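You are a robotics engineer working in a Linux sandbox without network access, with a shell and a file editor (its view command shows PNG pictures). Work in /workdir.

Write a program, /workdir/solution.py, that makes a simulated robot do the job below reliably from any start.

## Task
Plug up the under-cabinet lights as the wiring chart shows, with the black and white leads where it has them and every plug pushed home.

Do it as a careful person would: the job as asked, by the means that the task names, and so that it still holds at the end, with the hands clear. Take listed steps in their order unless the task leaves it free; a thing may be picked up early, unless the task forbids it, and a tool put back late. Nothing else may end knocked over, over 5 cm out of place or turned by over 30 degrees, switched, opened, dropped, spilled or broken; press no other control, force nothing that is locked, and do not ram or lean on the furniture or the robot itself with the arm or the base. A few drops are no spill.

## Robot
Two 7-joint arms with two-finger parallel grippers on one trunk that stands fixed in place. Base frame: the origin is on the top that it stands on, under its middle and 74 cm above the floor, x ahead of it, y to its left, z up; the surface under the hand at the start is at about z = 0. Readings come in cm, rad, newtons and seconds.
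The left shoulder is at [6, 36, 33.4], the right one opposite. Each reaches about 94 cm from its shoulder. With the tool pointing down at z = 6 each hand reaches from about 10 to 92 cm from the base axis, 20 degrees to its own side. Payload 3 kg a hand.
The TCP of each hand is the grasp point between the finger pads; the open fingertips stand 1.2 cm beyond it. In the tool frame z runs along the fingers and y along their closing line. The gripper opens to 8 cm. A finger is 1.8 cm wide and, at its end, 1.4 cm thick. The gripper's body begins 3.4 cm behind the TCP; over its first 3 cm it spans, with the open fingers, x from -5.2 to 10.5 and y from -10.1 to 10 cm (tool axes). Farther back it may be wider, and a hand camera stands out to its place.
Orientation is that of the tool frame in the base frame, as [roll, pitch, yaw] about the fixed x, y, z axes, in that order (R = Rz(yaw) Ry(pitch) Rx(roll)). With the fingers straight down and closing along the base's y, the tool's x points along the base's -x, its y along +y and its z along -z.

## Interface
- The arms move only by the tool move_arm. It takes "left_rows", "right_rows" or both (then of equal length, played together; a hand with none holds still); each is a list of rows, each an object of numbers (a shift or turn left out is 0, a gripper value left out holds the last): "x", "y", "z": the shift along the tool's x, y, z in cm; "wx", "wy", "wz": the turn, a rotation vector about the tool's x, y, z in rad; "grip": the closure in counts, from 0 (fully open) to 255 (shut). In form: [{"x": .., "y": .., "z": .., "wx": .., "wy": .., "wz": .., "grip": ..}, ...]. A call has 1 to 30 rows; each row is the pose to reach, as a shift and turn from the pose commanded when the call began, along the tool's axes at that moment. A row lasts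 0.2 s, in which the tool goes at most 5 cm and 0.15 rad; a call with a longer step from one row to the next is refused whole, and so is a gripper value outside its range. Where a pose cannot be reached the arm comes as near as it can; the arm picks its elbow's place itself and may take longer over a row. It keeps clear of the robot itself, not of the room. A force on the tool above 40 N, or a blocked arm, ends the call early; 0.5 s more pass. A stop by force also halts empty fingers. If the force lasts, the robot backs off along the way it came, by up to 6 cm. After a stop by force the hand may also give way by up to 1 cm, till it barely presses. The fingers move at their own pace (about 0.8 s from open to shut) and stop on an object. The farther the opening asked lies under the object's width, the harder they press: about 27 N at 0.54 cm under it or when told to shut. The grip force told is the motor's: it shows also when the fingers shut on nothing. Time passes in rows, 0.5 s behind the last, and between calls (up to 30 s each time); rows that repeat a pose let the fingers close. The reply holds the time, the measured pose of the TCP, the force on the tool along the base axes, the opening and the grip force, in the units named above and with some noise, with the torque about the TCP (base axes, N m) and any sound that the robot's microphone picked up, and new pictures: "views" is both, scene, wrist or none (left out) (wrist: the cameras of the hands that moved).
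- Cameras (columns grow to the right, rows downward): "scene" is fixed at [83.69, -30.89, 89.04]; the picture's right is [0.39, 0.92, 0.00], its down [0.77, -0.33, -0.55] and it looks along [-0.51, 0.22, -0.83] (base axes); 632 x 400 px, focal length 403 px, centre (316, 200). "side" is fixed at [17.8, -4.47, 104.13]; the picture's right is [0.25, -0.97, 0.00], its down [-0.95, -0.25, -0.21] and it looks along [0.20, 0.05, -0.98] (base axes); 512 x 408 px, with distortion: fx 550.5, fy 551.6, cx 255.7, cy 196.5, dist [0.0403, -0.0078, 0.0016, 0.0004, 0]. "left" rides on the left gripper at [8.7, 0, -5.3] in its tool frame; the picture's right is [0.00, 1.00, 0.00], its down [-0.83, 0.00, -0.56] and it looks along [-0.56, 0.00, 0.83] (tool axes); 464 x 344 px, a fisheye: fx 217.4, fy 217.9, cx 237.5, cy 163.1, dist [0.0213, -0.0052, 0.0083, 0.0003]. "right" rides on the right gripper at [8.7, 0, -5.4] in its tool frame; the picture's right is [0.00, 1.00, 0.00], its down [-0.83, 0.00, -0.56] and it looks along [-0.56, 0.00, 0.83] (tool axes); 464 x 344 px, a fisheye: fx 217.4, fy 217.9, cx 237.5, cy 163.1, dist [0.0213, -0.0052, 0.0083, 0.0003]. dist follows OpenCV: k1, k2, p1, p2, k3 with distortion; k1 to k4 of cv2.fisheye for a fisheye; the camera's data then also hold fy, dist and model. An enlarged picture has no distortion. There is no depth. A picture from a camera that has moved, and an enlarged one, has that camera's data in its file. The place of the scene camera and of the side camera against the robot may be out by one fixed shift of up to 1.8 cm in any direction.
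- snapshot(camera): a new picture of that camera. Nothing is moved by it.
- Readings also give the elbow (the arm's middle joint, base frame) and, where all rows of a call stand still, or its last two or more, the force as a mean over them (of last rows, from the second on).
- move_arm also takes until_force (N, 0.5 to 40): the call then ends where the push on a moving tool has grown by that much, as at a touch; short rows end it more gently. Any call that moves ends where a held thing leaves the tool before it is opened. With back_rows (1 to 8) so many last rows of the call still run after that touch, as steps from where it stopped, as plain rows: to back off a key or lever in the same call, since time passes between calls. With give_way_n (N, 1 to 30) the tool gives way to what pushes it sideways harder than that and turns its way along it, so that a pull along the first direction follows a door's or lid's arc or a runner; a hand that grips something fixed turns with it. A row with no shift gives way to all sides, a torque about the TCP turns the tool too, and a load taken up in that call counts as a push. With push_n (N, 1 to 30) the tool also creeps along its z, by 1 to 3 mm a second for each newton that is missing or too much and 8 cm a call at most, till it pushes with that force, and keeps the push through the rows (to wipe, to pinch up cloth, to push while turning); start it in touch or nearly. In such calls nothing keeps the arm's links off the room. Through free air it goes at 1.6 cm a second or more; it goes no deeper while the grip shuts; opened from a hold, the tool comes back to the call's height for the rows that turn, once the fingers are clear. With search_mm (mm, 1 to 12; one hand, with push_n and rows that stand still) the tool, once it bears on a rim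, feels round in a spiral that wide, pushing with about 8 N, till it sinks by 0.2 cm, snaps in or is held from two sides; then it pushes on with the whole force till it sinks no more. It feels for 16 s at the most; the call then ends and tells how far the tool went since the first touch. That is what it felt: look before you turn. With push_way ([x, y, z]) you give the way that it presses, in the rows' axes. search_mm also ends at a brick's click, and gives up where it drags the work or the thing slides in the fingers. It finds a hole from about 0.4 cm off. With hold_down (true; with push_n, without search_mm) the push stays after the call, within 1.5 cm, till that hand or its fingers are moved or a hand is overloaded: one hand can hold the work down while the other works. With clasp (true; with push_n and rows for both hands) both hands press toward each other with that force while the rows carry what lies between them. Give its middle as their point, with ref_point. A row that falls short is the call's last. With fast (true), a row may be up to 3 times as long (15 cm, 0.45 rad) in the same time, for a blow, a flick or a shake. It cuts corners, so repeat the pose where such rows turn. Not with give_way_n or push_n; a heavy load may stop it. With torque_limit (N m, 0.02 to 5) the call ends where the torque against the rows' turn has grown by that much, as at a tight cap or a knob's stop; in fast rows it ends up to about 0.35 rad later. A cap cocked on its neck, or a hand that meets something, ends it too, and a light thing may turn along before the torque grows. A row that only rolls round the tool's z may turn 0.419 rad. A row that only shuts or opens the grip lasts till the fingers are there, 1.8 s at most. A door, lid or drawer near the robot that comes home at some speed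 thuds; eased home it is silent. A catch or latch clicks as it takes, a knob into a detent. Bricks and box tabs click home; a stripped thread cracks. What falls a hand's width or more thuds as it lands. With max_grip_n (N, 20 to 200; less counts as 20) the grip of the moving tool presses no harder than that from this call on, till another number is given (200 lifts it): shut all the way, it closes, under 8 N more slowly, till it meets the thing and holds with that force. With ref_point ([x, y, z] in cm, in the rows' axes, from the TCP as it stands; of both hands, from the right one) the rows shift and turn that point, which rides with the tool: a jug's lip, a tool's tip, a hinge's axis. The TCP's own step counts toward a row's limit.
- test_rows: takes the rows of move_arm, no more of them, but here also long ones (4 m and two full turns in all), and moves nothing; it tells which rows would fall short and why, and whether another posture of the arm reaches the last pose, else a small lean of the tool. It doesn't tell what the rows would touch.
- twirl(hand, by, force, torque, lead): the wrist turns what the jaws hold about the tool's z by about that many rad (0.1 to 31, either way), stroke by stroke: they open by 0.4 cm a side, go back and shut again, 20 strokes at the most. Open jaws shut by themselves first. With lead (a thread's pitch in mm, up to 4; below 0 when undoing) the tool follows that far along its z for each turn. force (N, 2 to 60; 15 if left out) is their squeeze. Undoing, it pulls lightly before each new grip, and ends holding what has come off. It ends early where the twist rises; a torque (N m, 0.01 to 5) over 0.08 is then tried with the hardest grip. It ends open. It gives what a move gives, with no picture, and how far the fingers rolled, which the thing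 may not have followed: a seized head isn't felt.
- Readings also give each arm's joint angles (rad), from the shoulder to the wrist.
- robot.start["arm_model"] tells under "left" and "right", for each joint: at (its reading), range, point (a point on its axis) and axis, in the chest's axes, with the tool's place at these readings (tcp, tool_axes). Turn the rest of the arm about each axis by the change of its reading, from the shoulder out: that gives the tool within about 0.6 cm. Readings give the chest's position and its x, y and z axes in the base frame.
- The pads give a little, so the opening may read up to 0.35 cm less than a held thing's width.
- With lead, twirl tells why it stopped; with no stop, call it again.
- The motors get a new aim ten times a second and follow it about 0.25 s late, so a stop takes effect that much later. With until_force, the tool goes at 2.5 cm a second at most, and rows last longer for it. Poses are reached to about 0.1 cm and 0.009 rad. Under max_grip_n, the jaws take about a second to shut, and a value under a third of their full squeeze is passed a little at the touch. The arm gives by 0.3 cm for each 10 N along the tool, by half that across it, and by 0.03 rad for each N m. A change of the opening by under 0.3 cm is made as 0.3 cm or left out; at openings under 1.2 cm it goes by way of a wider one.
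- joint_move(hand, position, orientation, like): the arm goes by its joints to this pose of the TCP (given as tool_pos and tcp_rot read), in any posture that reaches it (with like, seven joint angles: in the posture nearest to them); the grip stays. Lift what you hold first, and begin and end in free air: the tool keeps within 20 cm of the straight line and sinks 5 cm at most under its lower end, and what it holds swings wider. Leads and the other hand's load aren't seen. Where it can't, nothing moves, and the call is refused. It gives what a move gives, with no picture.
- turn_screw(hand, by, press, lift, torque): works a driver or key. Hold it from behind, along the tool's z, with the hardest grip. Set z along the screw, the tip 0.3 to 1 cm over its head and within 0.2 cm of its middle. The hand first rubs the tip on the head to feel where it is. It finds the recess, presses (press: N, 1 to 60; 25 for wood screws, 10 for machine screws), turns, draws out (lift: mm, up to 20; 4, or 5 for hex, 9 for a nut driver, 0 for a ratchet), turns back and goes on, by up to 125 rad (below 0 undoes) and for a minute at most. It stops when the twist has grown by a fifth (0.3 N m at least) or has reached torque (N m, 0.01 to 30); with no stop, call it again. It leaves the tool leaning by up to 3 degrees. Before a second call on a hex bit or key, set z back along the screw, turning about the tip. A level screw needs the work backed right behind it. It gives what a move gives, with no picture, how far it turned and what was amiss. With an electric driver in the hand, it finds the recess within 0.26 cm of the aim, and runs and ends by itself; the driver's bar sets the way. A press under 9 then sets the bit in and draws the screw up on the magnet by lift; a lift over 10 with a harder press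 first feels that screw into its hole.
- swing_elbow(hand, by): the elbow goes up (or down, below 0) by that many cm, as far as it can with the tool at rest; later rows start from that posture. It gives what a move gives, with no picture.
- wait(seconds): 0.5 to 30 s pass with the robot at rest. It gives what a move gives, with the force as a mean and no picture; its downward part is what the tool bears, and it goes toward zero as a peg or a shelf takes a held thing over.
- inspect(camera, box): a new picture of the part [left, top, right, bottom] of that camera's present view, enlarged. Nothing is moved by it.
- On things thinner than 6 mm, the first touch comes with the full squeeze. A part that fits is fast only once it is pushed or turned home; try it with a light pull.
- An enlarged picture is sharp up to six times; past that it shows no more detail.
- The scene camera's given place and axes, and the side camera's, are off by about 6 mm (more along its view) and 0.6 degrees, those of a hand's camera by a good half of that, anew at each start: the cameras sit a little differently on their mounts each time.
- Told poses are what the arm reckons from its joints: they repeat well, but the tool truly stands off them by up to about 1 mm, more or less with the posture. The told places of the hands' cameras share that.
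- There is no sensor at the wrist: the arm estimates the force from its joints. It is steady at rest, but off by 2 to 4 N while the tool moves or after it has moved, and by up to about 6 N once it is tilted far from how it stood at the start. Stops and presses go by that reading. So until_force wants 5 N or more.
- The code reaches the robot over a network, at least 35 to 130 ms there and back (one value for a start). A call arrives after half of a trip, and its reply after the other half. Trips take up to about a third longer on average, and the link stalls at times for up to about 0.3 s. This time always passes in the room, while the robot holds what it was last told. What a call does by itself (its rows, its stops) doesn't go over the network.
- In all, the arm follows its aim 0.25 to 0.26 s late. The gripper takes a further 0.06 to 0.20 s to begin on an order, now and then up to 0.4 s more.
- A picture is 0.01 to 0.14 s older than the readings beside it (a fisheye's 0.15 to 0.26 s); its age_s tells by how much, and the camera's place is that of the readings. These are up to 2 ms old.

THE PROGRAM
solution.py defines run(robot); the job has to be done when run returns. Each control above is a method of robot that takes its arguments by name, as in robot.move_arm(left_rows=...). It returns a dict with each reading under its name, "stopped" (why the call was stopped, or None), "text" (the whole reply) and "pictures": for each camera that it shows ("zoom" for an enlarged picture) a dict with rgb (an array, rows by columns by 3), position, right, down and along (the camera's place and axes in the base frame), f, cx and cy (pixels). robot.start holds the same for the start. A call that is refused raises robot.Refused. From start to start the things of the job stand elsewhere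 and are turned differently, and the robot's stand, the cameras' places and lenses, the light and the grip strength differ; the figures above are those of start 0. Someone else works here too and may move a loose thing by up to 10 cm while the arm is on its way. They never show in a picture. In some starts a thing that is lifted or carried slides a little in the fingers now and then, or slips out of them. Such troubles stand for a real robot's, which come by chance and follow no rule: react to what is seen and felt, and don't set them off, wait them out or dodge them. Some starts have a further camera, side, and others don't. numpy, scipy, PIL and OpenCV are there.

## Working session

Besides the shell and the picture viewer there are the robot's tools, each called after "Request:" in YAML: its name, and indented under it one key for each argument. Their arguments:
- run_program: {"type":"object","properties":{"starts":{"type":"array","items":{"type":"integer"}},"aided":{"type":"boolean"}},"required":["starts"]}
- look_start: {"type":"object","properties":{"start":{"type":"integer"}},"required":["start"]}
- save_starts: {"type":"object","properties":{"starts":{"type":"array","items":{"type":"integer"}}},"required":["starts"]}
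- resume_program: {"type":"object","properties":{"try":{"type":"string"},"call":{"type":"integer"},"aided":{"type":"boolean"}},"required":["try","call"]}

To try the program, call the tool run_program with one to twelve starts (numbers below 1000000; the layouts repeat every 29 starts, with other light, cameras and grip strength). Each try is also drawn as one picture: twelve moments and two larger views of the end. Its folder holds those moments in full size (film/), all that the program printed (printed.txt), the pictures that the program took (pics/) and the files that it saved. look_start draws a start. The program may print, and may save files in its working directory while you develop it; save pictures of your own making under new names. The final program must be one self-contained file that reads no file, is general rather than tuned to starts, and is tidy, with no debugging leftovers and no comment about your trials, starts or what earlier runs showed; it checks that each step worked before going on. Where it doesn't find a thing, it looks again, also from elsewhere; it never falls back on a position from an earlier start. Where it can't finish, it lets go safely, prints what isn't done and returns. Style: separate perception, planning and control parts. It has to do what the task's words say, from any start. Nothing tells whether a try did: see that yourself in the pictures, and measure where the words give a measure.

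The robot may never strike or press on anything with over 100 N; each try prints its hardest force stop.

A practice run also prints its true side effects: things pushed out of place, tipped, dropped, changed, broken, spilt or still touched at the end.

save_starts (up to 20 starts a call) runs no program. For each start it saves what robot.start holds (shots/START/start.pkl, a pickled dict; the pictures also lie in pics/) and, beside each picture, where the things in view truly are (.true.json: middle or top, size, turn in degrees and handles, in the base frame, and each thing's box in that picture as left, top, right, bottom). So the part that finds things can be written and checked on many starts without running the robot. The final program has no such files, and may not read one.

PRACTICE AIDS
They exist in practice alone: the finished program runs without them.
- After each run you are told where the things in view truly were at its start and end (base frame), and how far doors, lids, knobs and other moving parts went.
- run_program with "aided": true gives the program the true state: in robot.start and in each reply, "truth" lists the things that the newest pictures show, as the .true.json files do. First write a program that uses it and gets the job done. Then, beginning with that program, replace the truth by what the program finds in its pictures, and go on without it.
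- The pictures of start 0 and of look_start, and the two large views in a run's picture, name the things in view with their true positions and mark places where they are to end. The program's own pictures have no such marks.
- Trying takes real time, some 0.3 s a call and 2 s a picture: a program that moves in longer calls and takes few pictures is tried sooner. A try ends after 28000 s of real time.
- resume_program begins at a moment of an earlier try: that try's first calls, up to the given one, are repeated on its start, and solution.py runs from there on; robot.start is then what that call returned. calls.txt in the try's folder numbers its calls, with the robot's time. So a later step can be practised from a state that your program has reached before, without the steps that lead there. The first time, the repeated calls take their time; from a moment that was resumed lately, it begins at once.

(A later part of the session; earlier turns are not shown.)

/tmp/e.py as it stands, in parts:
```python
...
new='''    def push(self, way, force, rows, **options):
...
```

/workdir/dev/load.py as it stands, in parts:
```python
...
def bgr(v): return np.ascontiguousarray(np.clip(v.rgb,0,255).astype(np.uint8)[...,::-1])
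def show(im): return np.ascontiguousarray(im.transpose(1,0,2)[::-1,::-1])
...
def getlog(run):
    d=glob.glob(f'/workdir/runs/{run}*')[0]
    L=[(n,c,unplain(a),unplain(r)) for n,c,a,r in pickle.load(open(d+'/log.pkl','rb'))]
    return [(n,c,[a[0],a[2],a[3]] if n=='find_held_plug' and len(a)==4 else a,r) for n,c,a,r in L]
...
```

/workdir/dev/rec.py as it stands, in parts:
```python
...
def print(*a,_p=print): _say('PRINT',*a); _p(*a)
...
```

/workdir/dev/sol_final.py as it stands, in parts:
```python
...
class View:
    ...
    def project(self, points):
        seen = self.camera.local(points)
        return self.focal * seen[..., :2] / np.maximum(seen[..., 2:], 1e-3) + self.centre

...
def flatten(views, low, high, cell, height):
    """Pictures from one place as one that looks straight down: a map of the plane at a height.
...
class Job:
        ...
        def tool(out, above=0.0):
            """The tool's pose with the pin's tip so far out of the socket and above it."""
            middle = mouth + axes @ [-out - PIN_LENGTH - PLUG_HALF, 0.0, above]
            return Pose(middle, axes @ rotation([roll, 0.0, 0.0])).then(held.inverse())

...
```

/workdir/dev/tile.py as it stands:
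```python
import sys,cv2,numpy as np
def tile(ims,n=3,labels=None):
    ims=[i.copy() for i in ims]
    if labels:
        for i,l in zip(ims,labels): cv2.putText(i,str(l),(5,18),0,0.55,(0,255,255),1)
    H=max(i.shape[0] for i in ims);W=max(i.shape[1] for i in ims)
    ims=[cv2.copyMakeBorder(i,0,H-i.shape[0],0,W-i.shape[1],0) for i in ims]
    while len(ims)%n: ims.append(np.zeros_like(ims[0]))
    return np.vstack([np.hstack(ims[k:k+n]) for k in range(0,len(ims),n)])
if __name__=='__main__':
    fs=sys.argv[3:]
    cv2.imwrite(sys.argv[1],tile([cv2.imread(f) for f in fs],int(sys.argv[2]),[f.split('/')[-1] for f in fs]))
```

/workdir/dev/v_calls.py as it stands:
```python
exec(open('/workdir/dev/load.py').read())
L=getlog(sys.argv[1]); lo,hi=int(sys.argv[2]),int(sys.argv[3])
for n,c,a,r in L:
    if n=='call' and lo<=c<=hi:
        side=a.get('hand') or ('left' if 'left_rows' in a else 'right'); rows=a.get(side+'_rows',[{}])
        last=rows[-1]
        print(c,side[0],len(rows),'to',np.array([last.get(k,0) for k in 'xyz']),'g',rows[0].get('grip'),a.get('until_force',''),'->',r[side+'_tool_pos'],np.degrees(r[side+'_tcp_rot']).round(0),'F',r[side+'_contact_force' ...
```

```bash
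cd /workdir && cat src/p7_plan.py
```

```text
# ======================================================================================
# Planning: the arm's reach
# ======================================================================================

def wrist_distance(tool, shoulder):
    x, y, z = tool.local(shoulder)
    return np.hypot(z + WRIST_BACK, np.hypot(x, y) - WRIST_ASIDE)


def twist(tool, shoulder):
    """How far the last joint is turned from the middle of its range."""
    return wrap(bearing(-tool.axes[:, 0]) - bearing(tool.position - shoulder) + np.sign(shoulder[1]) * TWIST_MIDDLE)


def reachable(tool, shoulder):
    return (WRIST_RANGE[0] + 0.5 < wrist_distance(tool, shoulder) < WRIST_RANGE[1]
            and abs(twist(tool, shoulder)) < MOST_TWIST)


def within_reach(tool, shoulder):
    """A pose of the tool, leaned and, if that isn't enough, moved away from a shoulder too near."""
    outward = unit((tool.position - shoulder) * [1.0, 1.0, 0.0])
    for _ in range(80):
        if wrist_distance(tool, shoulder) >= WRIST_RANGE[0]:
            break
        if -tool.axes[:, 2] @ outward < 0.38:
            tool = Pose(tool.position, rotation(0.02 * np.cross(UP, outward)) @ tool.axes)
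        else:
            tool = tool.shifted(0.3 * outward)
    return tool


def route(start, target, shoulder, stride):
    """Poses along the straight way to a target, kept within reach and each one row from the last.
    The hand turns the way round that its last joint allows."""
    def filled(stops):
        for first, last in zip(stops, stops[1:]):
            change = first.step_to(last)
            count = int(max(np.linalg.norm(change[:3]) / stride, np.linalg.norm(change[3:]) / 0.13)) + 1
            yield from (first.stepped(change * index / count) for index in range(1, count + 1))

    before, after = [bearing(pose.position - shoulder) + twist(pose, shoulder) for pose in (start, target)]
    halfway = Pose((start.position + target.position) / 2, turned((after - before) / 2) @ start.axes)
    straight = filled([start, halfway, target] if abs(after - before) > 2.5 else [start, target])
    return list(filled([start] + [within_reach(pose, shoulder) for pose in straight]))


# ======================================================================================
# Planning: what is in the way
# ======================================================================================

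def hand_boxes(gap):
    """The hand with a margin, as boxes in the tool frame: least x, most x, half width, bottom."""
    fingers = gap / 2 + FINGER_THICKNESS
    return np.array([[-1.1, 1.1, fingers + 0.2, FINGER_TIP], [-1.3, 1.3, fingers + 1.3, -0.6],
                     [-2.3, 2.3, 10.4, -3.1], [-5.7, -2.6, 2.5, -4.1], [6.5, 11.0, 1.8, -4.4]])


def near(points, place, radius):
    return points[np.sum((points[:, :2] - place[:2]) ** 2, 1) < radius ** 2]


def clash(tool, gap, tops):
    """How deep the worst of these points lies in the hand, or in its way as it comes down."""
    x, y, z = tool.local(near(tops, tool.position, 13.0)).T[:, :, None]
    least, most, half, bottom = hand_boxes(gap).T
    return np.max(np.minimum(np.minimum(x - least, most - x), np.minimum(half - np.abs(y), bottom - z)), initial=0.0)


def ease(share):
    share = np.clip(share, 0.0, 1.0)
    return share * share * (3 - 2 * share)


class Scene:
    """The tops of everything on the table, as clouds of points."""

    def __init__(self, table, rail, leads):
        self.rail, self.leads, self.eye = rail, leads, table.view.camera.position
        self.mates = {plug: mate for lead in leads for plug, mate in (lead.plugs, lead.plugs[::-1])}
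        self.cords = {}
        for lead in leads:
            cord = self.raised_cord(lead)
            self.cords.update(zip(lead.plugs, (cord, cord[::-1])))
        along = np.arange(-SOCKET_ALONG[-1] - 5.0, 5.5, 0.5)
        profile = [(-0.8, BOARD_TOP), *((x, DEVICE_TOP) for x in np.arange(-0.2, 3.0, 0.5)),
                   *((x, KNOB_TOP) for x in np.arange(3.3, 8.0, 0.5))]
        self.fixed = np.vstack([rail.pose.apply(corners([x], along, [top - SOCKET_Z])) for x, top in profile]
                               + [self.clutter(table)])

    def raised_cord(self, lead):
        """A cord's middle line: it rises to its plugs, and over other plugs that it crosses."""
        run = 0.5 * np.arange(len(lead.cord))
        heights = [CORD_RADIUS + (plug.pose.position[2] - CORD_RADIUS) * ease(1 - way / span)
                   for plug, way in zip(lead.plugs, (run, run[::-1]))
                   for span in [5.0 if plug.socket is None else 15.0]]
        for plug in self.mates:
            within = np.all(np.abs(plug.pose.local(lead.cord)[:, :2]) < [PLUG_HALF + 0.8, PLUG_SIDE - 0.1], axis=1)
            if within.any() and plug.socket is None and plug not in lead.plugs:
                apart = np.abs(run[:, None] - run[within]).min(1)
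                heights.append(CORD_RADIUS + 2 * PLUG_SIDE * ease(1 - apart / 7.0))
        share = (np.max(heights, 0) - CORD_RADIUS) / (self.eye[2] - CORD_RADIUS)
        return lead.cord + share[:, None] * (self.eye - lead.cord)

    def clutter(self, table):
        """Things that are no leads. A broad one is taken to be tall; a narrow one, and what the map
        doesn't show, to be low."""
        leads = np.zeros(table.thing.shape, np.uint8)
        for plug, cord in self.cords.items():
            body = plug.pose.apply([[-PLUG_HALF, 0.0, 0.0], [PLUG_HALF + 0.3, 0.0, 0.0]])
            for line, width in ((cord, 1.0), (body, 2.6)):
                cv2.polylines(leads, [np.int32(np.round(table.view.project(line)))], False, 1, int(width / table.cell))
        strange = cv2.morphologyEx(np.uint8(table.thing > 0.6) & (1 - leads), cv2.MORPH_OPEN, disc(0.7 / table.cell))
        broad = cv2.morphologyEx(np.uint8(table.bulky), cv2.MORPH_OPEN, disc(5.5 / table.cell))
        broad = cv2.dilate(broad, disc(2.5 / table.cell)) & (strange | table.bulky)
        tops = []
        for mask, height in ((strange | ~table.seen, LOW_THING), (broad, TALL_THING)):
            feet = table.view.on_plane(np.argwhere(mask[::3, ::3])[:, ::-1] * 3, 0 * UP)
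            standing = (table.at(mask, feet + 0.5 * height * UP, 1.0) > 0.5) & ~self.rail.covers(feet)
            tops.append(feet[standing] + height * UP)
        return np.vstack(tops)

    def tops(self, plug, free=4.0):
        """All but this plug and so many cm of its cord."""
        lid = corners(np.linspace(-PLUG_HALF, PLUG_HALF, 8), (-PLUG_SIDE, 0, PLUG_SIDE), [PLUG_SIDE])
        cords = [self.cords[lead.plugs[0]] for lead in self.leads if plug not in lead.plugs]
        return np.vstack([self.fixed, *(other.pose.apply(lid) for other in self.mates if other is not plug),
                          np.vstack([*cords, self.cords[plug][int(2 * free):]]) + CORD_RADIUS * UP])

    def pinned(self, plug):
        """Whether another cord lies across a plug's front."""
        return any(np.all(np.abs(plug.pose.local(cord)[:, :2] - [2.0, 0.0]) < [1.1, 0.8], axis=1).any()
                   for other, cord in self.cords.items() if other not in (plug, self.mates[plug]))

    def buried(self, plug, socket):
        """About how many loose plugs the cord would come to lie over, were this plug in its socket."""
        seat, cord = self.rail.seat(socket), self.cords[plug]
        share = np.linspace(0.0, 1.0, 12)[:, None]
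        start, bend, end = seat.position, seat.apply([-9.0, 0.0, 0.0]), cord[len(cord) // 2]
        lane = ((1 - share) ** 2 * start + 2 * share * (1 - share) * bend + share ** 2 * end)[:9, :2]
        return sum(ease(2 - np.linalg.norm(lane - other.pose.position[:2], axis=1).min() / 2.5)
                   for other in self.mates if other is not plug and other.socket is None)


# ======================================================================================
# Planning: where to take hold, and which plug goes next
# ======================================================================================

@dataclass
class Grasp:
    """Which hand takes hold, where, and how far open it comes; how far the tool is pitched for it,
    how far the hand would reach into other things, and a cost that sums these up. A hold on a cord
    lies `along` it from the plug, and may be turned against it by `skew`."""
    side: str
    tool: Pose
    gap: float
    pitch: float = 0.0
    clash: float = 0.0
    cost: float = 0.0
    along: float = 0.0
    skew: float = 0.0


@dataclass
class Step:
    """Take a plug and bring it to its socket; or take it, by its body or its cord, and draw the
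    hand to `aside`, where the plug is easier to take."""
    plug: Plug
    socket: int
    grasp: Grasp
    cost: float
    aside: Pose = None


def tool_on(foot, back, clear, roll, pitch):
    """The tool over a thing that rests at this pose: `back` behind its origin, with the middle of
    the fingers' ends `clear` above it or as low as their corners allow."""
    axes = foot.axes @ rotation([roll, 0.0, 0.0]) @ rotation([0.0, pitch, 0.0])
    height = max(clear, 0.08 + FINGER_HALF_WIDTH * abs(pitch) + 2.5 * abs(roll))
    return Pose(foot.apply([-back, 0.0, height + 0.4]) + (FINGER_TIP - 0.4) * axes[:, 2], axes @ TOOL_DOWN)


def least_pitch(foot, shoulder):
    """The least pitch at which the arm reaches a thing that rests at this pose, or None."""
    return next((pitch for pitch in (0.0, 0.12, -0.12, 0.22, -0.22, 0.35, -0.35, 0.45, -0.45)
                 if reachable(tool_on(foot, 0.4, 0.4, 0.0, pitch), shoulder)), None)


def plan_grasp(pose, tops, side, shoulder):
    """The best hold on a plug that lies at this pose, or None. Fingers that stay high pass over
    flat cords, and a roll of the hand lifts one end of the palm."""
    foot = Pose(pose.position - PLUG_SIDE * UP, turned(pose.yaw))
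    pitch, tops, best = least_pitch(foot, shoulder), near(tops, pose.position, 14.0), None
    if pitch is None:
        return None
    stances = [(0.25, 0.0), *((0.47, roll) for roll in (0.0, 0.09, -0.09, 0.16, -0.16))]
    for (clear, roll), gap, back in itertools.product(stances, (2.3, 1.9), (0.2, 0.55, -0.2)):
        cost = abs(back - 0.2) + 0.5 * (clear - 0.25) + 4 * abs(roll) + 0.3 * (2.3 - gap) + 2 * abs(pitch)
        if best is None or cost < best.cost:
            tool = tool_on(foot, back, clear, roll, pitch)
            depth = clash(tool, gap, tops)
            if best is None or cost + 10 * depth < best.cost:
                best = Grasp(side, tool, gap, pitch, depth, cost + 10 * depth)
    return best


def plan_fetch(pose, seat, tops, shoulders):
    """The best hold by which a hand can bring a plug from this pose to a seat, or None."""
    grasps = []
    for side, shoulder in shoulders.items():
        grasp = plan_grasp(pose, tops, side, shoulder)
        if grasp and abs(grasp.pitch) < 0.3 and reachable(seat.then(pose.inverse()).then(grasp.tool), shoulder):
            grasp.cost += 0.01 * (np.linalg.norm((pose.position + seat.position) / 2 - shoulder) - 50.0)
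            grasps.append(grasp)
    return min(grasps, key=lambda grasp: grasp.cost, default=None)


def plan_roll(seat, held, tops):
    """The roll about the pin at which the hand is clearest of things while it pushes a plug home."""
    def cost(roll):
        tools = [seat.stepped([x, 0.0, 0.0, roll, 0.0, 0.0]).then(held.inverse()) for x in (-2.2, -1.0)]
        return max(clash(tool, 2.0, tops) for tool in tools) + abs(roll)

    return min((0.0, 0.08, -0.08, 0.16, -0.16), key=cost)


def assign_sockets(leads, wiring, rail, taken):
    """Each loose plug with its socket, so that the plugs travel least in all."""
    def travel(plugs, sockets):
        return sum(np.sum((plug.pose.position - rail.mouth(socket)) ** 2) for plug, socket in zip(plugs, sockets))

    pairs = []
    for lead in leads:
        for plug, mate in (lead.plugs, lead.plugs[::-1]):
            pairs += [(plug, sum(wire.sockets) - mate.socket) for wire in wiring
                      if plug.socket is None and mate.socket in wire.sockets]
    for colour in ("black", "white"):
        free = [lead for lead in leads if lead.colour == colour and lead.loose]
        wires = [wire for wire in wiring if wire.colour == colour and not set(wire.sockets) & set(taken)]
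        ways = [[min(wire.sockets, wire.sockets[::-1], key=lambda sockets: travel(lead.plugs, sockets))
                 for wire in wires] for lead in free]
        costs = np.reshape([[travel(lead.plugs, way) for way in row] for lead, row in zip(free, ways)],
                           (len(free), len(wires)))
        for row, column in zip(*linear_sum_assignment(costs)):
            pairs += zip(free[row].plugs, ways[row][column])
    return [(plug, socket) for plug, socket in pairs if socket not in taken]


def failures(grasp, failed):
    """The cost of taking hold where holds have failed before."""
    return 3.0 * sum(np.linalg.norm(grasp.tool.position - step.grasp.tool.position) < 1.5 for step in failed)


def cord_grasps(scene, plug, side, shoulder):
    """Holds on the part of a plug's cord that lies on the table or just above it."""
    cord = scene.cords[plug]
    for index in np.nonzero(cord[4:min(44, len(cord) - 2):2, 2] < 1.4)[0] * 2 + 4:
        tops = near(scene.tops(plug, index / 2 + 3.5), cord[index], 14.0)
        for flip, skew in itertools.product((0.0, np.pi), (0.0, 0.45, -0.45, 0.8, -0.8)):
            foot = Pose(cord[index] * [1, 1, 0], turned(bearing(cord[index - 2] - cord[index + 2]) + flip + skew))
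            pitch, gap = least_pitch(foot, shoulder), 1.6 + 2 * FINGER_HALF_WIDTH * np.tan(abs(skew))
            if pitch is not None:
                tool = tool_on(foot, 0.0, 0.0, 0.0, pitch)
                depth = clash(tool, gap, tops)
                cost = 10 * depth + 2 * abs(pitch) + 2 * skew ** 2 + 0.04 * index + 2 * max(cord[index, 2] - 0.8, 0.0)
                yield Grasp(side, tool, gap, pitch, depth, cost, index / 2, skew)


def drag_grasps(scene, plug, shoulders, failed):
    """The best few holds to move a plug by, no two of them alike."""
    grasps = []
    for side, shoulder in shoulders.items():
        ways = [plug.pose.stepped([0.0, 0.0, 0.0, 0.0, 0.0, flip]) for flip in (0.0, np.pi)]
        grasps += filter(None, (plan_grasp(pose, scene.tops(plug), side, shoulder) for pose in ways))
        grasps += cord_grasps(scene, plug, side, shoulder)
    for grasp in grasps:
        stretch = np.linalg.norm(grasp.tool.position - shoulders[grasp.side]) - 45.0
        grasp.cost += failures(grasp, failed) + 0.01 * stretch
    kinds = {}
    for grasp in sorted(grasps, key=lambda grasp: grasp.cost):
        kinds.setdefault((grasp.side, np.ceil(grasp.along / 4)), grasp)
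    return list(kinds.values())[:5]


def dragged(pose, grasp, end):
    """Where a plug may come to lie when the hand that holds it goes to `end`: it follows rigidly
    or, on its cord, a little less far, or it trails behind."""
    start = Pose(grasp.tool.position, turned(-grasp.skew) @ grasp.tool.axes)
    rigid = end.then(start.inverse()).then(pose)
    if not grasp.along:
        return [rigid]
    place, tether = pose.position[:2], np.linalg.norm((pose.position - start.position)[:2])
    for hand in np.linspace(start.position[:2], end.position[:2], 10):
        way = unit(place - hand)
        place = hand + way * min(tether, np.linalg.norm(place - hand))
    return [rigid.shifted(unit(start.position - end.position)), Pose(np.r_[place, PLUG_SIDE], turned(bearing(way)))]


def plan_drag(scene, plug, socket, shoulders, failed):
    """The best way to draw a plug to where it can be fetched from, or None."""
    seat, mate, tops, best = scene.rail.seat(socket), scene.mates[plug], scene.tops(plug, CORD_LENGTH - 6.0), None
    for grasp in drag_grasps(scene, plug, shoulders, failed):
        tool, shoulder, askew = grasp.tool, shoulders[grasp.side], wrap(plug.pose.yaw + grasp.skew - seat.yaw)
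        pull = bearing(tool.position - plug.pose.position) if grasp.along else seat.yaw
        veers = np.linspace(-1.4, 1.4, 9) if grasp.along else np.linspace(-np.pi, np.pi, 10, endpoint=False)
        for reach, veer, turn in itertools.product((5.0, 8.0, 11.0, 14.0), veers, (0.0, -np.clip(askew, -1.2, 1.2))):
            aside = Pose(tool.position + reach * heading(pull + veer), turned(turn) @ tool.axes)
            cost = 0.5 + grasp.cost + 0.04 * reach + 0.1 * abs(veer) + 0.3 * abs(askew + turn)
            taut = np.linalg.norm(aside.position - scene.cords[plug][-1]) > CORD_LENGTH - grasp.along - 4.0
            wrung = abs(twist(aside, shoulder)) > MOST_TWIST
            if wrung or (taut and mate.socket is not None) or (best and cost > best.cost):
                continue
            way = route(tool.shifted(DRAG_HEIGHT * UP), aside.shifted(DRAG_HEIGHT * UP), shoulder, 2.0)
            cost += max(20 * clash(pose, 0.6, scene.fixed) + clash(pose, 0.6, tops) for pose in way)
            cost += np.linalg.norm((way[-1].position - aside.position)[:2])
            for lying in dragged(plug.pose, grasp, aside):
                if best is None or cost < best.cost:
                    fetch = plan_fetch(lying, seat, tops, shoulders)
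                    cost += 0.4 * min(fetch.cost if fetch else 10.0, 10.0)
            if best is None or cost < best.cost:
                best = Step(plug, socket, grasp, cost, aside)
    return best


def next_step(scene, pairs, shoulders, failed):
    """What to do next, or None. Best is a plug that is easy to take and whose cord will bury no
    other; a plug that is hard to take is drawn free. `failed` are the steps that went wrong."""
    steps, hard = [], []
    for plug, socket in pairs:
        grasp = plan_fetch(plug.pose, scene.rail.seat(socket), scene.tops(plug), shoulders)
        trouble = failures(grasp, failed) + 3 * (grasp.clash > 0.25) if grasp else np.inf
        if trouble > 0:
            hard.append((plug, socket))
        if grasp:
            travel = np.linalg.norm(plug.pose.position - scene.rail.mouth(socket))
            cost = (0.5 * grasp.cost + 3 * grasp.clash + trouble + 2 * scene.buried(plug, socket) + 0.02 * travel
                    + 0.5 * scene.pinned(plug) - 0.7 * (scene.mates[plug].socket is not None)
                    + 0.5 * sum(step.socket == socket for step in failed))
            steps.append(Step(plug, socket, grasp, cost))
    if not any(step.cost < 1.0 for step in steps):
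        steps += filter(None, (plan_drag(scene, plug, socket, shoulders, failed) for plug, socket in hard))
    return min((step for step in steps if step.cost < 16.0), key=lambda step: step.cost, default=None)
```

```bash
cd /workdir && python3 - <<'EOF'
from PIL import Image, ImageDraw
names="270 272 288 292 355 359 365 368 380 383 394 398 408 417 422 437 442 457".split()
W=Image.new('RGB',(6*260,3*260))
for i,n in enumerate(names):
    im=Image.open(f'runs/043_start204/pics/{n}_zoom.png').convert('RGB')
    im=im.resize((260,260),Image.LANCZOS); ImageDraw.Draw(im).text((3,3),n,fill='yellow')
    W.paste(im,((i%6)*260,(i//6)*260))
W.save('dev/t.png')
EOF
```

```text
(no output)
```

View /workdir/dev/t.png

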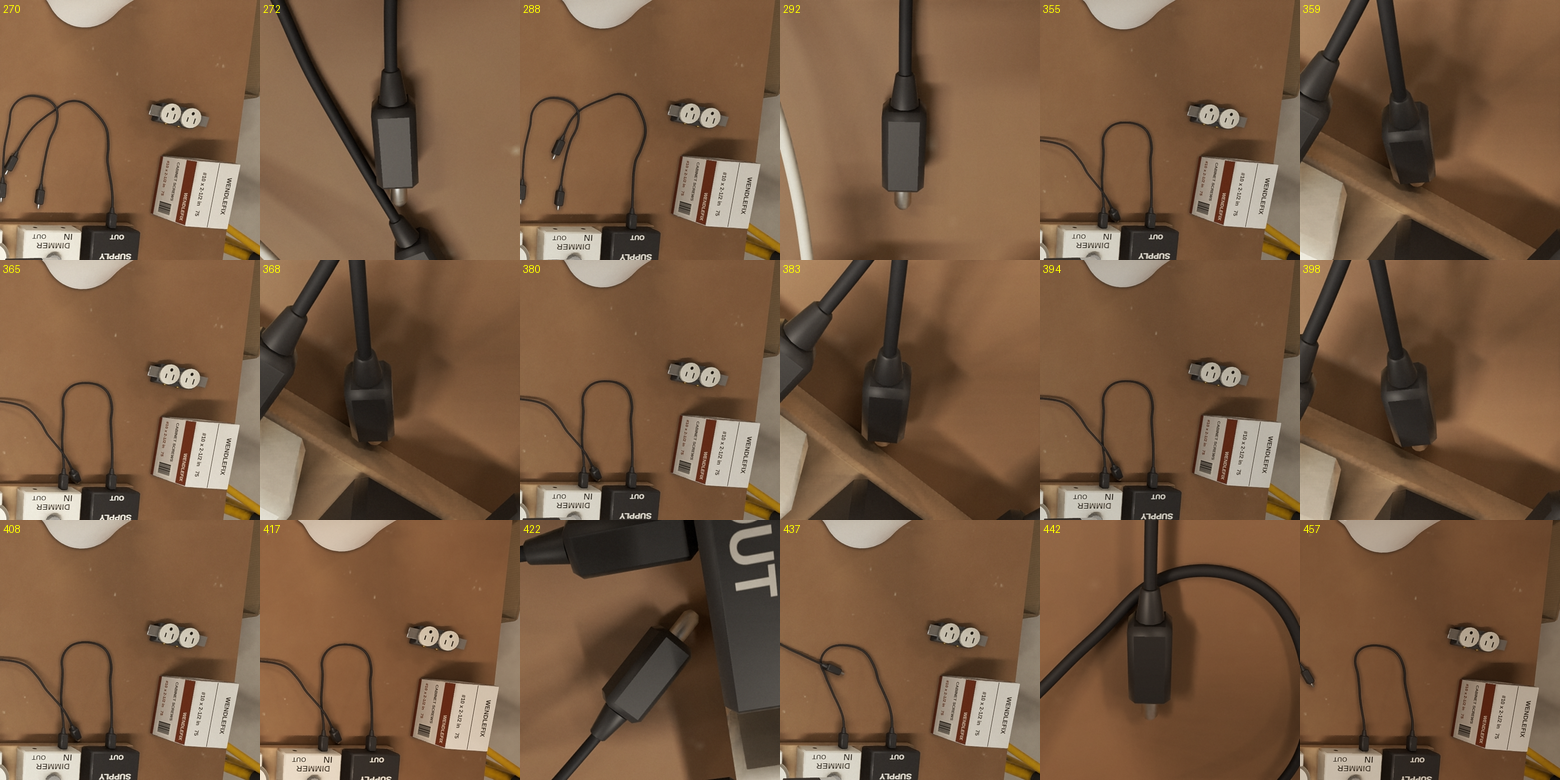

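```bash
cd /workdir && grep -h -B6 "don't hold the cord" runs/04[01]_*/log.txt | grep -E "==|resting|PRINT" | cut -c1-190; echo; grep -c DRAG runs/041_*/log.txt | tr '\n' ' '; echo; grep -l "don't hold the cord" runs/0[234]*/log.txt; cat src/p2_view.py | sed -n 1,80p
```

```text
== call 229 step SPLITTER B white right [ 46.6  -10.27] yaw -40 clash 0.0 pitch 0.0 cost 2.22 DRAG 14.0 0.0 [-4.58 -6.56]
232 resting_plug [-0.21  0.31  0.  ] [0.  0.  3.6]
PRINT The plug for SPLITTER B needs another try: the fingers don't hold the cord: they are 0.00 cm apart
== call 206 step SPLITTER IN black left [34.4  18.24] yaw -10 clash 0.0 pitch 0.0 cost 0.85 DRAG 2.0 0.0 [-4.94  0.8 ]
208 resting_plug [0.08 0.12 0.  ] [0.  0.  0.4]
PRINT The plug for SPLITTER IN needs another try: the fingers don't hold the cord: they are 0.00 cm apart
== call 293 step SPLITTER C white right [44.   -5.49] yaw -20 clash 0.0 pitch 0.0 cost 1.93 DRAG 10.0 0.0 [-7.8  -7.75]
295 resting_plug [-0.06  0.19  0.  ] [0.  0.  3.2]
PRINT The plug for SPLITTER C needs another try: the fingers don't hold the cord: they are 0.00 cm apart
== call 207 step SPLITTER IN black left [34.4  18.84] yaw -10 clash 0.0 pitch 0.0 cost 0.84 DRAG 2.0 0.0 [-4.93  0.81]
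209 resting_plug [ 0.24 -0.35  0.  ] [0.  0.  0.2]
PRINT The plug for SPLITTER IN needs another try: the fingers don't hold the cord: they are 0.00 cm apart

runs/041_start175/log.txt:2 runs/041_start176/log.txt:0 runs/041_start177/log.txt:2 runs/041_start178/log.txt:2 runs/041_start179/log.txt:2 runs/041_start180/log.txt:3 runs/041_start181/log.txt:3 runs/041_start182/log.txt:2 runs/041_start183/log.txt:2 runs/041_start184/log.txt:1 runs/041_start185/log.txt:2 runs/041_start186/log.txt:7 
runs/020_start99/log.txt
runs/023_start119/log.txt
runs/023_start127/log.txt
runs/025_start128/log.txt
runs/040_start156/log.txt
runs/040_start157/log.txt
runs/041_start180/log.txt
runs/041_start186/log.txt
# ======================================================================================
# Perception: pictures and edges
# ======================================================================================

@dataclass
class View:
    """An enlarged (pinhole) picture and the pose of the camera that took it."""
    rgb: np.ndarray
    camera: Pose
    focal: float
    centre: np.ndarray

    def project(self, points):
        seen = self.camera.local(points)
        return self.focal * seen[..., :2] / np.maximum(seen[..., 2:], 1e-3) + self.centre

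    def rays(self, pixels):
        flat = (np.asarray(pixels, float) - self.centre) / self.focal
        return np.concatenate([flat, np.ones_like(flat[..., :1])], -1) @ self.camera.axes.T

    def on_plane(self, pixels, point, normal=UP):
        rays = self.rays(pixels)
        depth = (point - self.camera.position) @ normal / (rays @ normal)
        return self.camera.position + rays * depth[..., None]

    def margin(self, pixels):
        """How far pixels lie inside the picture."""
        size = np.array(self.rgb.shape[1::-1]) - 1
        return np.minimum(pixels, size - pixels).min(-1)

    def placed(self, camera):
        return View(self.rgb, camera, self.focal, self.centre)


def flatten(views, low, high, cell, height):
    """Pictures from one place as one that looks straight down: a map of the plane at a height.

    Columns run along x and rows along y, from `low` to `high`; what no picture shows is black.
    """
    eye = views[0].camera.position
    flat = View(None, Pose(eye, np.diag([1.0, 1.0, -1.0])), (eye[2] - height) / cell,
                (eye[:2] - low) / cell)
    size = np.round((np.asarray(high) - low) / cell).astype(int)
    places = flat.on_plane(np.stack(np.meshgrid(*map(np.arange, size)), -1), height * UP)
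    total, weight = np.zeros(places.shape, np.float32), np.zeros(places.shape[:2], np.float32)
    for view in views:
        pixels = view.project(places).astype(np.float32)
        share = np.clip(view.margin(pixels), 0, 30).astype(np.float32)
        total += share[..., None] * cv2.remap(view.rgb.astype(np.float32), pixels, None,
                                              cv2.INTER_CUBIC, borderMode=cv2.BORDER_REPLICATE)
        weight += share
    flat.rgb = np.clip(total / np.maximum(weight, 1e-6)[..., None], 0, 255)
    return flat


def sample(image, pixels, outside=None):
    """An image's values between its pixels, which are given as (column, row)."""
    mode = "nearest" if outside is None else "constant"
    return ndimage.map_coordinates(image, [pixels[..., 1], pixels[..., 0]], order=1, mode=mode,
                                   cval=outside or 0.0)


def blur(image, sigma):
    return cv2.GaussianBlur(image.astype(np.float32), (0, 0), sigma)


def disc(diameter):
    size = 2 * int(diameter / 2) + 1
    return cv2.getStructuringElement(cv2.MORPH_ELLIPSE, (size, size))


def peaks(image, apart, least):
    """The (column, row) of the image's local maxima over `least`, the highest first."""
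    rows, columns = np.nonzero((image == cv2.dilate(image, disc(2 * apart))) & (image > least))
    return np.stack([columns, rows], -1)[np.argsort(-image[rows, columns])]


def neighbours(image, radius):
    """Copies of an image that show, at each pixel, the values on a ring round it."""
    return [np.roll(image, np.round(radius * heading(angle)[:2]).astype(int), (0, 1))
```

```bash
cd /workdir && cat dev/v_step.py; grep -E "==|PRINT|stopped: [^N]" runs/041_start186/log.txt | cut -c1-170; python3 dev/v_calls.py 041_start186 207 216 | cut -c1-200; python3 dev/v_calls.py 041_start180 294 302 | cut -c1-200
```

```text
# v_step.py RUN call... : replays the planner on a logged survey (no failures known)
exec(open('/workdir/dev/load.py').read())
def scene_at(L,call):
    rail=[r for n,c,a,r in L if n=='find_rail'][-1]
    table=TableMap(*[a for n,c,a,r in L if n=='table' and c==call][0])
    for s in SH.values(): table.add_bulk(s*[1,1,0],BASE_RADIUS)
    leads=[l for n,c,a,r in L if n=='find_leads' and c==call for l in r]
    sc=Scene(table,rail,leads); taken={p.socket:p for l in leads for p in l.plugs if p.socket is not None}
    return table,sc,assign_sockets(leads,WIRES,rail,taken)
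if __name__=='__main__' and len(sys.argv)>2:
    L=getlog(sys.argv[1]); ims=[]
    for call in map(int,sys.argv[2:]):
        table,sc,pairs=scene_at(L,call); t=time.time()
        st=next_step(sc,pairs,SH,[]); print(call,time.time()-t,st and (SOCKETS[st.socket],st.cost,st.grasp.side,st.grasp.clash,st.grasp.along,st.aside and st.aside.position-st.grasp.tool.position))
        for p,s in pairs[:3]:
            print(' ',SOCKETS[s],[(g.side,round(g.cost,1),round(g.clash,2),g.along,g.skew) for g in drag_grasps(sc,p,SH,[])]); d=plan_drag(sc,p,s,SH,[]); print('  drag',d and d.cost)
        ims.append(draw_plan(table,sc,[st] if st else []))
    cv2.imwrite('dev/t.png',np.vstack(ims))
== call 26 step LIGHT BAR LINK white right [ 42.8  -32.66] yaw 5 clash 0.0 pitch 0.0 cost 0.17
  call 39 right stopped: it sank and bears again, or is held from two sides; the commanded pose heard: snap [46.9, -27.45, 4.35] F [-1.7, 1.9, 0.2] gap 1.22 [0.76, 0.02, 
== call 48 step SPLITTER A white left [39.8   6.14] yaw 15 clash 0.0 pitch 0.0 cost 0.22
  call 62 left stopped: it sank and bears again, or is held from two sides; the commanded pose heard: snap [46.9, 6.89, 4.34] F [-0.8, 1.9, 0.9] gap 1.22 [0.73, -0.05, 0.
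== call 71 step PUCK 1 white left [37.9  13.24] yaw 5 clash 0.0 pitch 0.0 cost -0.02
  call 84 left stopped: it sank and bears again, or is held from two sides; the commanded pose heard: snap [46.89, 20.0, 4.3] F [-0.4, 0.8, 0.9] gap 1.22 [0.72, 0.0, 0.06
== call 93 step LIGHT BAR IN white right [ 37.6  -17.46] yaw -20 clash 0.0 pitch 0.0 cost 0.23
  call 107 right stopped: it sank and bears again, or is held from two sides; the commanded pose heard: snap [46.88, -19.44, 4.3] F [-0.5, 1.1, -0.3] gap 1.22 [0.67, 0.02
== call 116 step SPLITTER B white left [38.9   0.94] yaw -5 clash 0.0 pitch 0.0 cost 0.25
  call 130 left stopped: it sank and bears again, or is held from two sides; the commanded pose heard: snap [47.03, 2.1, 4.37] F [-1.4, 1.8, -0.5] gap 1.22 [0.65, 0.0, 0.
== call 139 step DIMMER OUT black left [35.8  25.64] yaw -10 clash 0.0 pitch 0.0 cost 0.25
  call 152 left stopped: it sank and bears again, or is held from two sides; the commanded pose heard: snap [46.9, 27.99, 4.26] F [-0.3, 1.2, 0.9] gap 1.22 [0.73, -0.04, 
== call 162 step DIMMER IN black left [35.2  34.64] yaw 10 clash 0.0 pitch 0.0 cost 0.26
  call 175 left stopped: it sank and bears again, or is held from two sides; the commanded pose heard: snap [46.9, 33.0, 4.27] F [-0.2, 2.0, 0.0] gap 1.22 [0.67, 0.0, 0.0
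== call 185 step SUPPLY OUT black left [34.2  41.74] yaw 30 clash 0.0 pitch 0.0 cost -0.43
  call 198 left stopped: it sank and bears again, or is held from two sides; the commanded pose heard: snap [46.86, 41.42, 4.29] F [-0.4, 1.2, -1.1] gap 1.22 [0.82, -0.04
== call 207 step SPLITTER IN black left [34.4  18.84] yaw -10 clash 0.0 pitch 0.0 cost 0.84 DRAG 2.0 0.0 [-4.93  0.81]
  call 212 left stopped: the force on the tool changed by as much as was asked; the commanded p heard: None [30.98, 19.01, 1.64] F [-0.3, 1.7, 2.7] gap 1.59
PRINT The plug for SPLITTER IN needs another try: the fingers don't hold the cord: they are 0.00 cm apart
== call 220 step SPLITTER IN black left [34.9  19.14] yaw -25 clash 0.0 pitch 0.0 cost 0.84 DRAG 2.0 0.0 [-4.51  2.15]
== call 238 step SPLITTER IN black left [31.6  20.54] yaw -40 clash 0.0 pitch 0.12 cost 1.29 DRAG 2.0 0.0 [-5.   -0.21]
== call 256 step SPLITTER IN black left [27.7  21.74] yaw -25 clash 0.0 pitch 0.22 cost 0.97
  call 269 left stopped: it sank and bears again, or is held from two sides; the commanded pose heard: snap [47.08, 11.67, 4.33] F [-0.8, 1.5, 0.6] gap 1.22 [0.75, 0.03, 
== call 279 step PUCK 3 white right [ 43.6  -39.06] yaw -5 clash 0.0 pitch 0.0 cost 1.38 DRAG 7.0 0.0 [-7.08  3.73]
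  call 289 right stopped: the force on the tool changed by as much as was asked; the commanded p heard: None [27.9, -34.17, 1.57] F [0.4, 1.2, 1.2] gap 0.23
== call 297 step PUCK 2 white right [37.3  -5.96] yaw -15 clash 0.0 pitch 0.0 cost 1.58
  call 309 right stopped: the force on the tool changed by as much as was asked; the commanded p heard: None [46.16, -10.92, 4.36] F [-0.2, -0.5, 0.7] gap 1.22
  call 310 right stopped: it sank and bears again, or is held from two sides; the commanded pose heard: snap [46.97, -10.92, 4.37] F [-0.9, 0.1, 0.6] gap 1.22 [0.72, -0.0
== call 319 step SPLITTER C white right [ 40.3  -11.36] yaw -10 clash 0.0 pitch 0.0 cost 1.48 DRAG 7.0 0.0 [-7.46 -2.9 ]
== call 336 step SPLITTER C white right [33.1  -9.96] yaw 15 clash 0.0 pitch 0.0 cost 0.91 DRAG 2.0 0.0 [-4.95 -0.73]
== call 353 step SPLITTER C white right [29.   -9.76] yaw 20 clash 0.0 pitch 0.0 cost 0.24
  call 367 right stopped: it sank and bears again, or is held from two sides; the commanded pose heard: snap [46.91, -2.6, 4.32] F [-1.6, 1.0, 1.0] gap 1.22 [0.72, 0.0, 0
== call 376 step PUCK 3 white left [ 28.1  -38.86] yaw -85 clash 0.0 pitch -0.22 cost 1.7 DRAG 0.0 0.0 [5. 0.]
== call 393 step PUCK 3 white right [ 33.6  -38.66] yaw -50 clash 0.0 pitch 0.12 cost -0.29
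  call 407 right stopped: it sank and bears again, or is held from two sides; the commanded pose heard: snap [46.99, -35.89, 4.3] F [-1.7, 0.6, 0.4] gap 1.22 [0.6, 0.03, 
PRINT Every plug is home.
208 l 15 to [-20.29  18.72  37.55] g 182  -> [34.41, 18.76, 10.99] [-180.    0.  166.] F [-0.1, 1.9, 0.2] gap 2.28 t 422.7 J   
210 l 4 to [ 3.41 -0.54 -0.01] g 204  -> [30.99, 19.04, 10.99] [180.  -1. 166.] F [1.2, 1.7, -0.3] gap 1.59 t 424.5 J   
211 l 21 to [-0.15 -0.08  8.91] g None 6.0 -> [30.96, 19.03, 2.08] [180.   0. 166.] F [0.3, 1.7, 0.9] gap 1.59 t 429.3 J   
212 l 12 to [-0.01  0.01  0.8 ] g None 5.0 -> [30.98, 19.01, 1.64] [180.   0. 166.] F [-0.3, 1.7, 2.7] gap 1.59 t 431.5 J  stopped in row 8 (left hand): the force  
213 l 2 to [0 0 0] g 255  -> [30.99, 19.0, 1.62] [180.   0. 166.] F [0.9, 1.4, 3.6] gap 0.0 t 432.7 J   
214 l 2 to [0 0 0] g 185  -> [30.95, 19.06, 1.62] [-180.    0.  166.] F [0.2, 1.3, 2.3] gap 2.19 t 433.9 J   
215 l 4 to [ 0. -0. -3.] g None  -> [30.96, 19.05, 4.55] [-180.    0.  166.] F [0.8, 1.8, 0.0] gap 2.21 t 435.2 J   
216 l 2 to [ 0.   -0.01 -6.45] g None  -> [31.0, 19.05, 11.05] [180.  -1. 166.] F [0.9, 1.2, -0.1] gap 2.21 t 436.2 J   
294 r 14 to [-28.37  -5.2   32.64] g 182  -> [43.95, -5.45, 11.09] [ 180.    0. -151.] F [-0.6, -0.5, 1.5] gap 2.32 t 597.5 J   
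296 r 6 to [9.97 4.69 0.1 ] g 204  -> [32.98, -6.27, 10.95] [ 180.    0. -151.] F [0.4, -1.0, 1.4] gap 1.62 t 599.6 J   
297 r 21 to [-0.02  0.06  8.87] g None 6.0 -> [32.98, -6.26, 2.11] [ 180.    0. -151.] F [-0.5, -0.6, 1.5] gap 1.62 t 604.4 J   
298 r 12 to [-0.01  0.06  0.83] g None 5.0 -> [33.02, -6.13, 1.54] [ 180.    0. -151.] F [-0.6, -1.8, 2.3] gap 1.62 t 606.6 J  stopped in row 8 (right hand): the force 
299 r 2 to [0 0 0] g 255  -> [33.0, -6.11, 1.55] [-180.    0. -151.] F [-1.0, -2.6, 4.3] gap 0.0 t 607.9 J   
300 r 2 to [0 0 0] g 185  -> [33.04, -6.1, 1.55] [-180.    0. -151.] F [0.3, -2.4, 3.6] gap 2.16 t 609.3 J   
301 r 4 to [-0.02 -0.01 -3.  ] g None  -> [32.95, -6.2, 4.48] [-180.    0. -151.] F [0.5, -0.4, 1.3] gap 2.21 t 610.6 J   
302 r 2 to [-0.03 -0.02 -6.52] g None  -> [32.92, -6.14, 10.99] [-180.    0. -151.] F [-1.0, 0.0, 1.5] gap 2.21 t 611.5 J   
```

```bash
cd /workdir && cat > dev/v_pinch.py <<'EOF'
exec(open('/workdir/dev/load.py').read())
ims=[]
for spec in sys.argv[1:]:
    run,c=spec.split(':'); c=int(c); L=getlog(run)
    tab=[x for x in L if x[0]=='table' and x[1]<=c][-1]; st=[x for x in L if x[0]=='next_step' and x[1]==c][0][3]
    views=tab[2][0]; p=st.grasp.tool.position
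    v=flatten(views,p[:2]-13,p[:2]+13,0.07,0.2); im=bgr(v)
    cv2.circle(im,tuple(np.int32(v.project(p*[1,1,0]+[0,0,.2])).tolist()),5,(0,255,0),1)
    ims.append(show(im))
    f=[x for x in L if x[0]=='find_resting_plug' and x[1]>c][0]; im=bgr(f[2][0])
    g=[x for x in L if x[0]=='call' and x[1]>c and x[2].get(st.grasp.side+'_rows',[{}])[0].get('grip')==255][0]
    q=np.array(g[3][st.grasp.side+'_tool_pos'])
    for h in (0.2,1,2): cv2.circle(im,tuple(np.int32(f[2][0].project(q*[1,1,0]+[0,0,h])).tolist()),5,(0,255,0),1)
    ims.append(cv2.resize(im,ims[-1].shape[1::-1]))
cv2.imwrite('/workdir/dev/t.png',np.vstack([np.hstack(ims[i:i+4]) for i in range(0,len(ims),4)]))
EOF
python3 dev/v_pinch.py 040_start156:229 041_start180:293 040_start157:206 041_start186:207
```

```text
(no output)
```

View /workdir/dev/t.png

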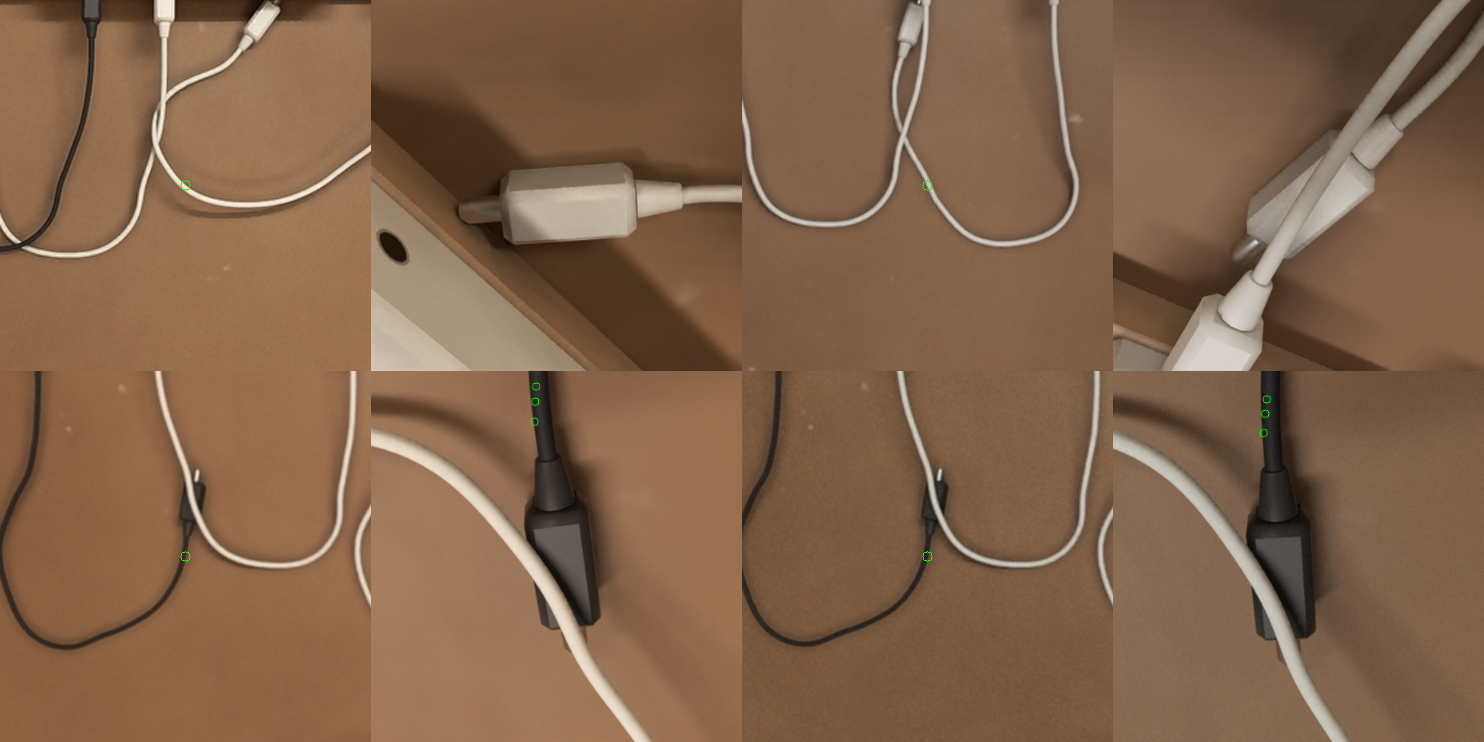

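```bash
cd /workdir && cat > dev/t_pinch.py <<'EOF'
exec(open('/workdir/dev/load.py').read())
ok=[]
for run in sorted(d.split('/')[-1] for p in sys.argv[1:] for d in glob.glob(f'/workdir/runs/{p}*') if os.path.exists(d+'/log.pkl')):
    L=[x for x in pickle.load(open(f'/workdir/runs/{run}/log.pkl','rb')) if x[0]=='call']
    for i,(n,c,a,r) in enumerate(L[:-1]):
        s='left' if 'left_rows' in a else 'right'
        if a.get('until_force')==5.0 and L[i+1][2].get(s+'_rows',[{}])[0].get('grip')==255:
            g=L[i+1][3][s+'_finger_gap']; z=r[s+'_tool_pos'][2]
            if r['stopped'] or g<0.06: print(run,c,s[0],'z',z,'stop' if r['stopped'] else '-','F0',L[i-1][3][s+'_contact_force'][2],'F',r[s+'_contact_force'],'gap',g)
            else: ok.append((z,g,r[s+'_contact_force'][2]))
ok=np.array(ok); print(len(ok),ok.mean(0),ok.min(0),ok.max(0))
EOF
python3 dev/t_pinch.py 023 025 026 033 040 041
```

```text
023_start125 277 r z 1.26 stop F0 0.3 F [-0.3, -0.1, 0.3] gap 0.2
023_start127 256 r z 1.29 - F0 -0.2 F [-1.5, -1.7, 0.5] gap 0.0
025_start128 204 l z 1.63 stop F0 1.2 F [-0.2, 0.1, 2.9] gap 0.0
025_start130 246 l z 1.27 stop F0 2.2 F [0.4, 0.8, 2.4] gap 0.27
040_start156 235 r z 1.33 - F0 -0.1 F [0.4, 0.4, -0.6] gap 0.0
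040_start156 310 r z 1.27 stop F0 -1.0 F [1.6, -0.2, -0.8] gap 0.25
040_start157 211 l z 1.61 stop F0 1.3 F [-0.1, 1.0, 3.8] gap 0.0
040_start157 328 r z 1.27 stop F0 0.7 F [-0.9, -0.1, 2.0] gap 0.23
040_start166 146 l z 1.22 stop F0 0.3 F [-0.1, -0.5, 2.6] gap 0.17
041_start180 298 r z 1.54 stop F0 1.5 F [-0.6, -1.8, 2.3] gap 0.0
041_start184 281 l z 1.55 stop F0 2.1 F [0.8, 2.0, 2.6] gap 0.19
041_start186 212 l z 1.64 stop F0 0.9 F [-0.3, 1.7, 2.7] gap 0.0
105 [1.3  0.21 0.57] [ 1.23  0.1  -2.  ] [1.5  0.29 2.7 ]
```

```bash
cd /workdir && grep -E "==|PRINT" runs/040_start156/log.txt | cut -c1-130; python3 - <<'EOF'
exec(open('/workdir/dev/load.py').read())
L=getlog('040_start156'); ims=[]
cs=[x[1] for x in L if x[0]=='table']; i=cs.index(229)
for c in cs[i-1:i+2]:
    views=[x for x in L if x[0]=='table' and x[1]==c][0][2][0]
    ims.append(show(bgr(flatten(views,np.array([22,-32.]),np.array([52,16.]),0.1,0.2))))
cv2.imwrite('/workdir/dev/t.png',np.hstack(ims))
EOF
```

```text
== call 26 step PUCK 2 white right [ 42.8  -19.87] yaw 10 clash 0.0 pitch 0.0 cost 0.14
== call 48 step SUPPLY OUT black left [39.3  28.03] yaw -15 clash 0.0 pitch 0.0 cost 0.2
== call 71 step DIMMER IN black left [36.9  20.83] yaw -20 clash 0.0 pitch 0.0 cost -0.46
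== call 93 step SPLITTER IN black left [41.   -0.07] yaw 10 clash 0.0 pitch 0.0 cost 0.22
== call 115 step DIMMER OUT black left [40.1   6.93] yaw 5 clash 0.0 pitch 0.0 cost -0.39
== call 137 step PUCK 3 white right [ 41.5  -36.17] yaw -20 clash 0.0 pitch 0.0 cost 0.25
== call 160 step LIGHT BAR LINK white right [ 43.   -29.57] yaw 10 clash 0.0 pitch 0.0 cost -0.5
== call 182 step PUCK 1 white left [37.5  -2.47] yaw -55 clash 0.0 pitch 0.0 cost 0.38
== call 206 step SPLITTER A white left [ 34.3  -13.57] yaw -55 clash 0.0 pitch 0.0 cost -0.15
== call 229 step SPLITTER B white right [ 46.6  -10.27] yaw -40 clash 0.0 pitch 0.0 cost 2.22 DRAG 14.0 0.0 [-4.58 -6.56]
PRINT The plug for SPLITTER B needs another try: the fingers don't hold the cord: they are 0.00 cm apart
== call 243 step SPLITTER C white right [ 36.5  -26.67] yaw -25 clash 0.0 pitch 0.0 cost 2.22
== call 265 step LIGHT BAR IN white right [ 33.9  -32.87] yaw -60 clash 0.0 pitch 0.12 cost -0.29
== call 287 step SPLITTER B white right [46.6  -9.77] yaw -40 clash 0.0 pitch 0.0 cost 5.79 DRAG 16.0 0.0 [-3.33 -7.27]
== call 305 step SPLITTER B white right [42.9  -3.37] yaw 15 clash 0.0 pitch 0.0 cost 1.99 DRAG 10.0 0.0 [-7.08 -8.42]
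== call 323 step SPLITTER B white right [33.   -5.87] yaw 65 clash 0.0 pitch 0.0 cost 1.14
PRINT Every plug is home.
```

View /workdir/dev/t.png

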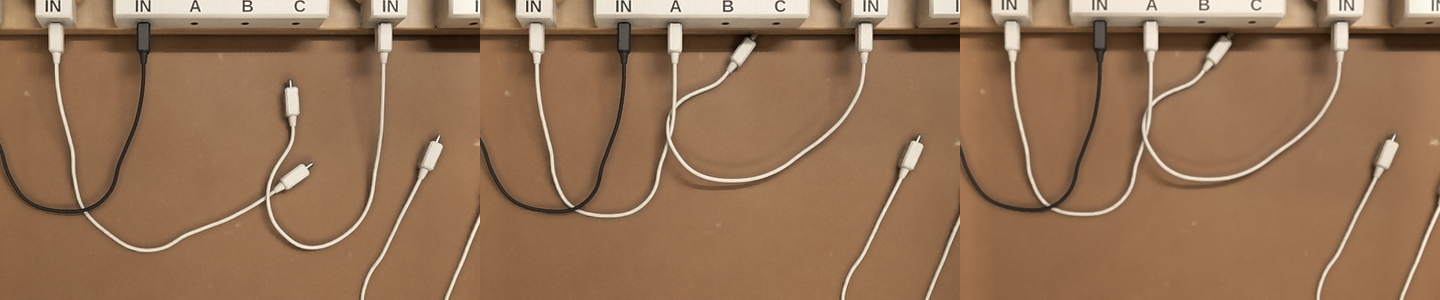

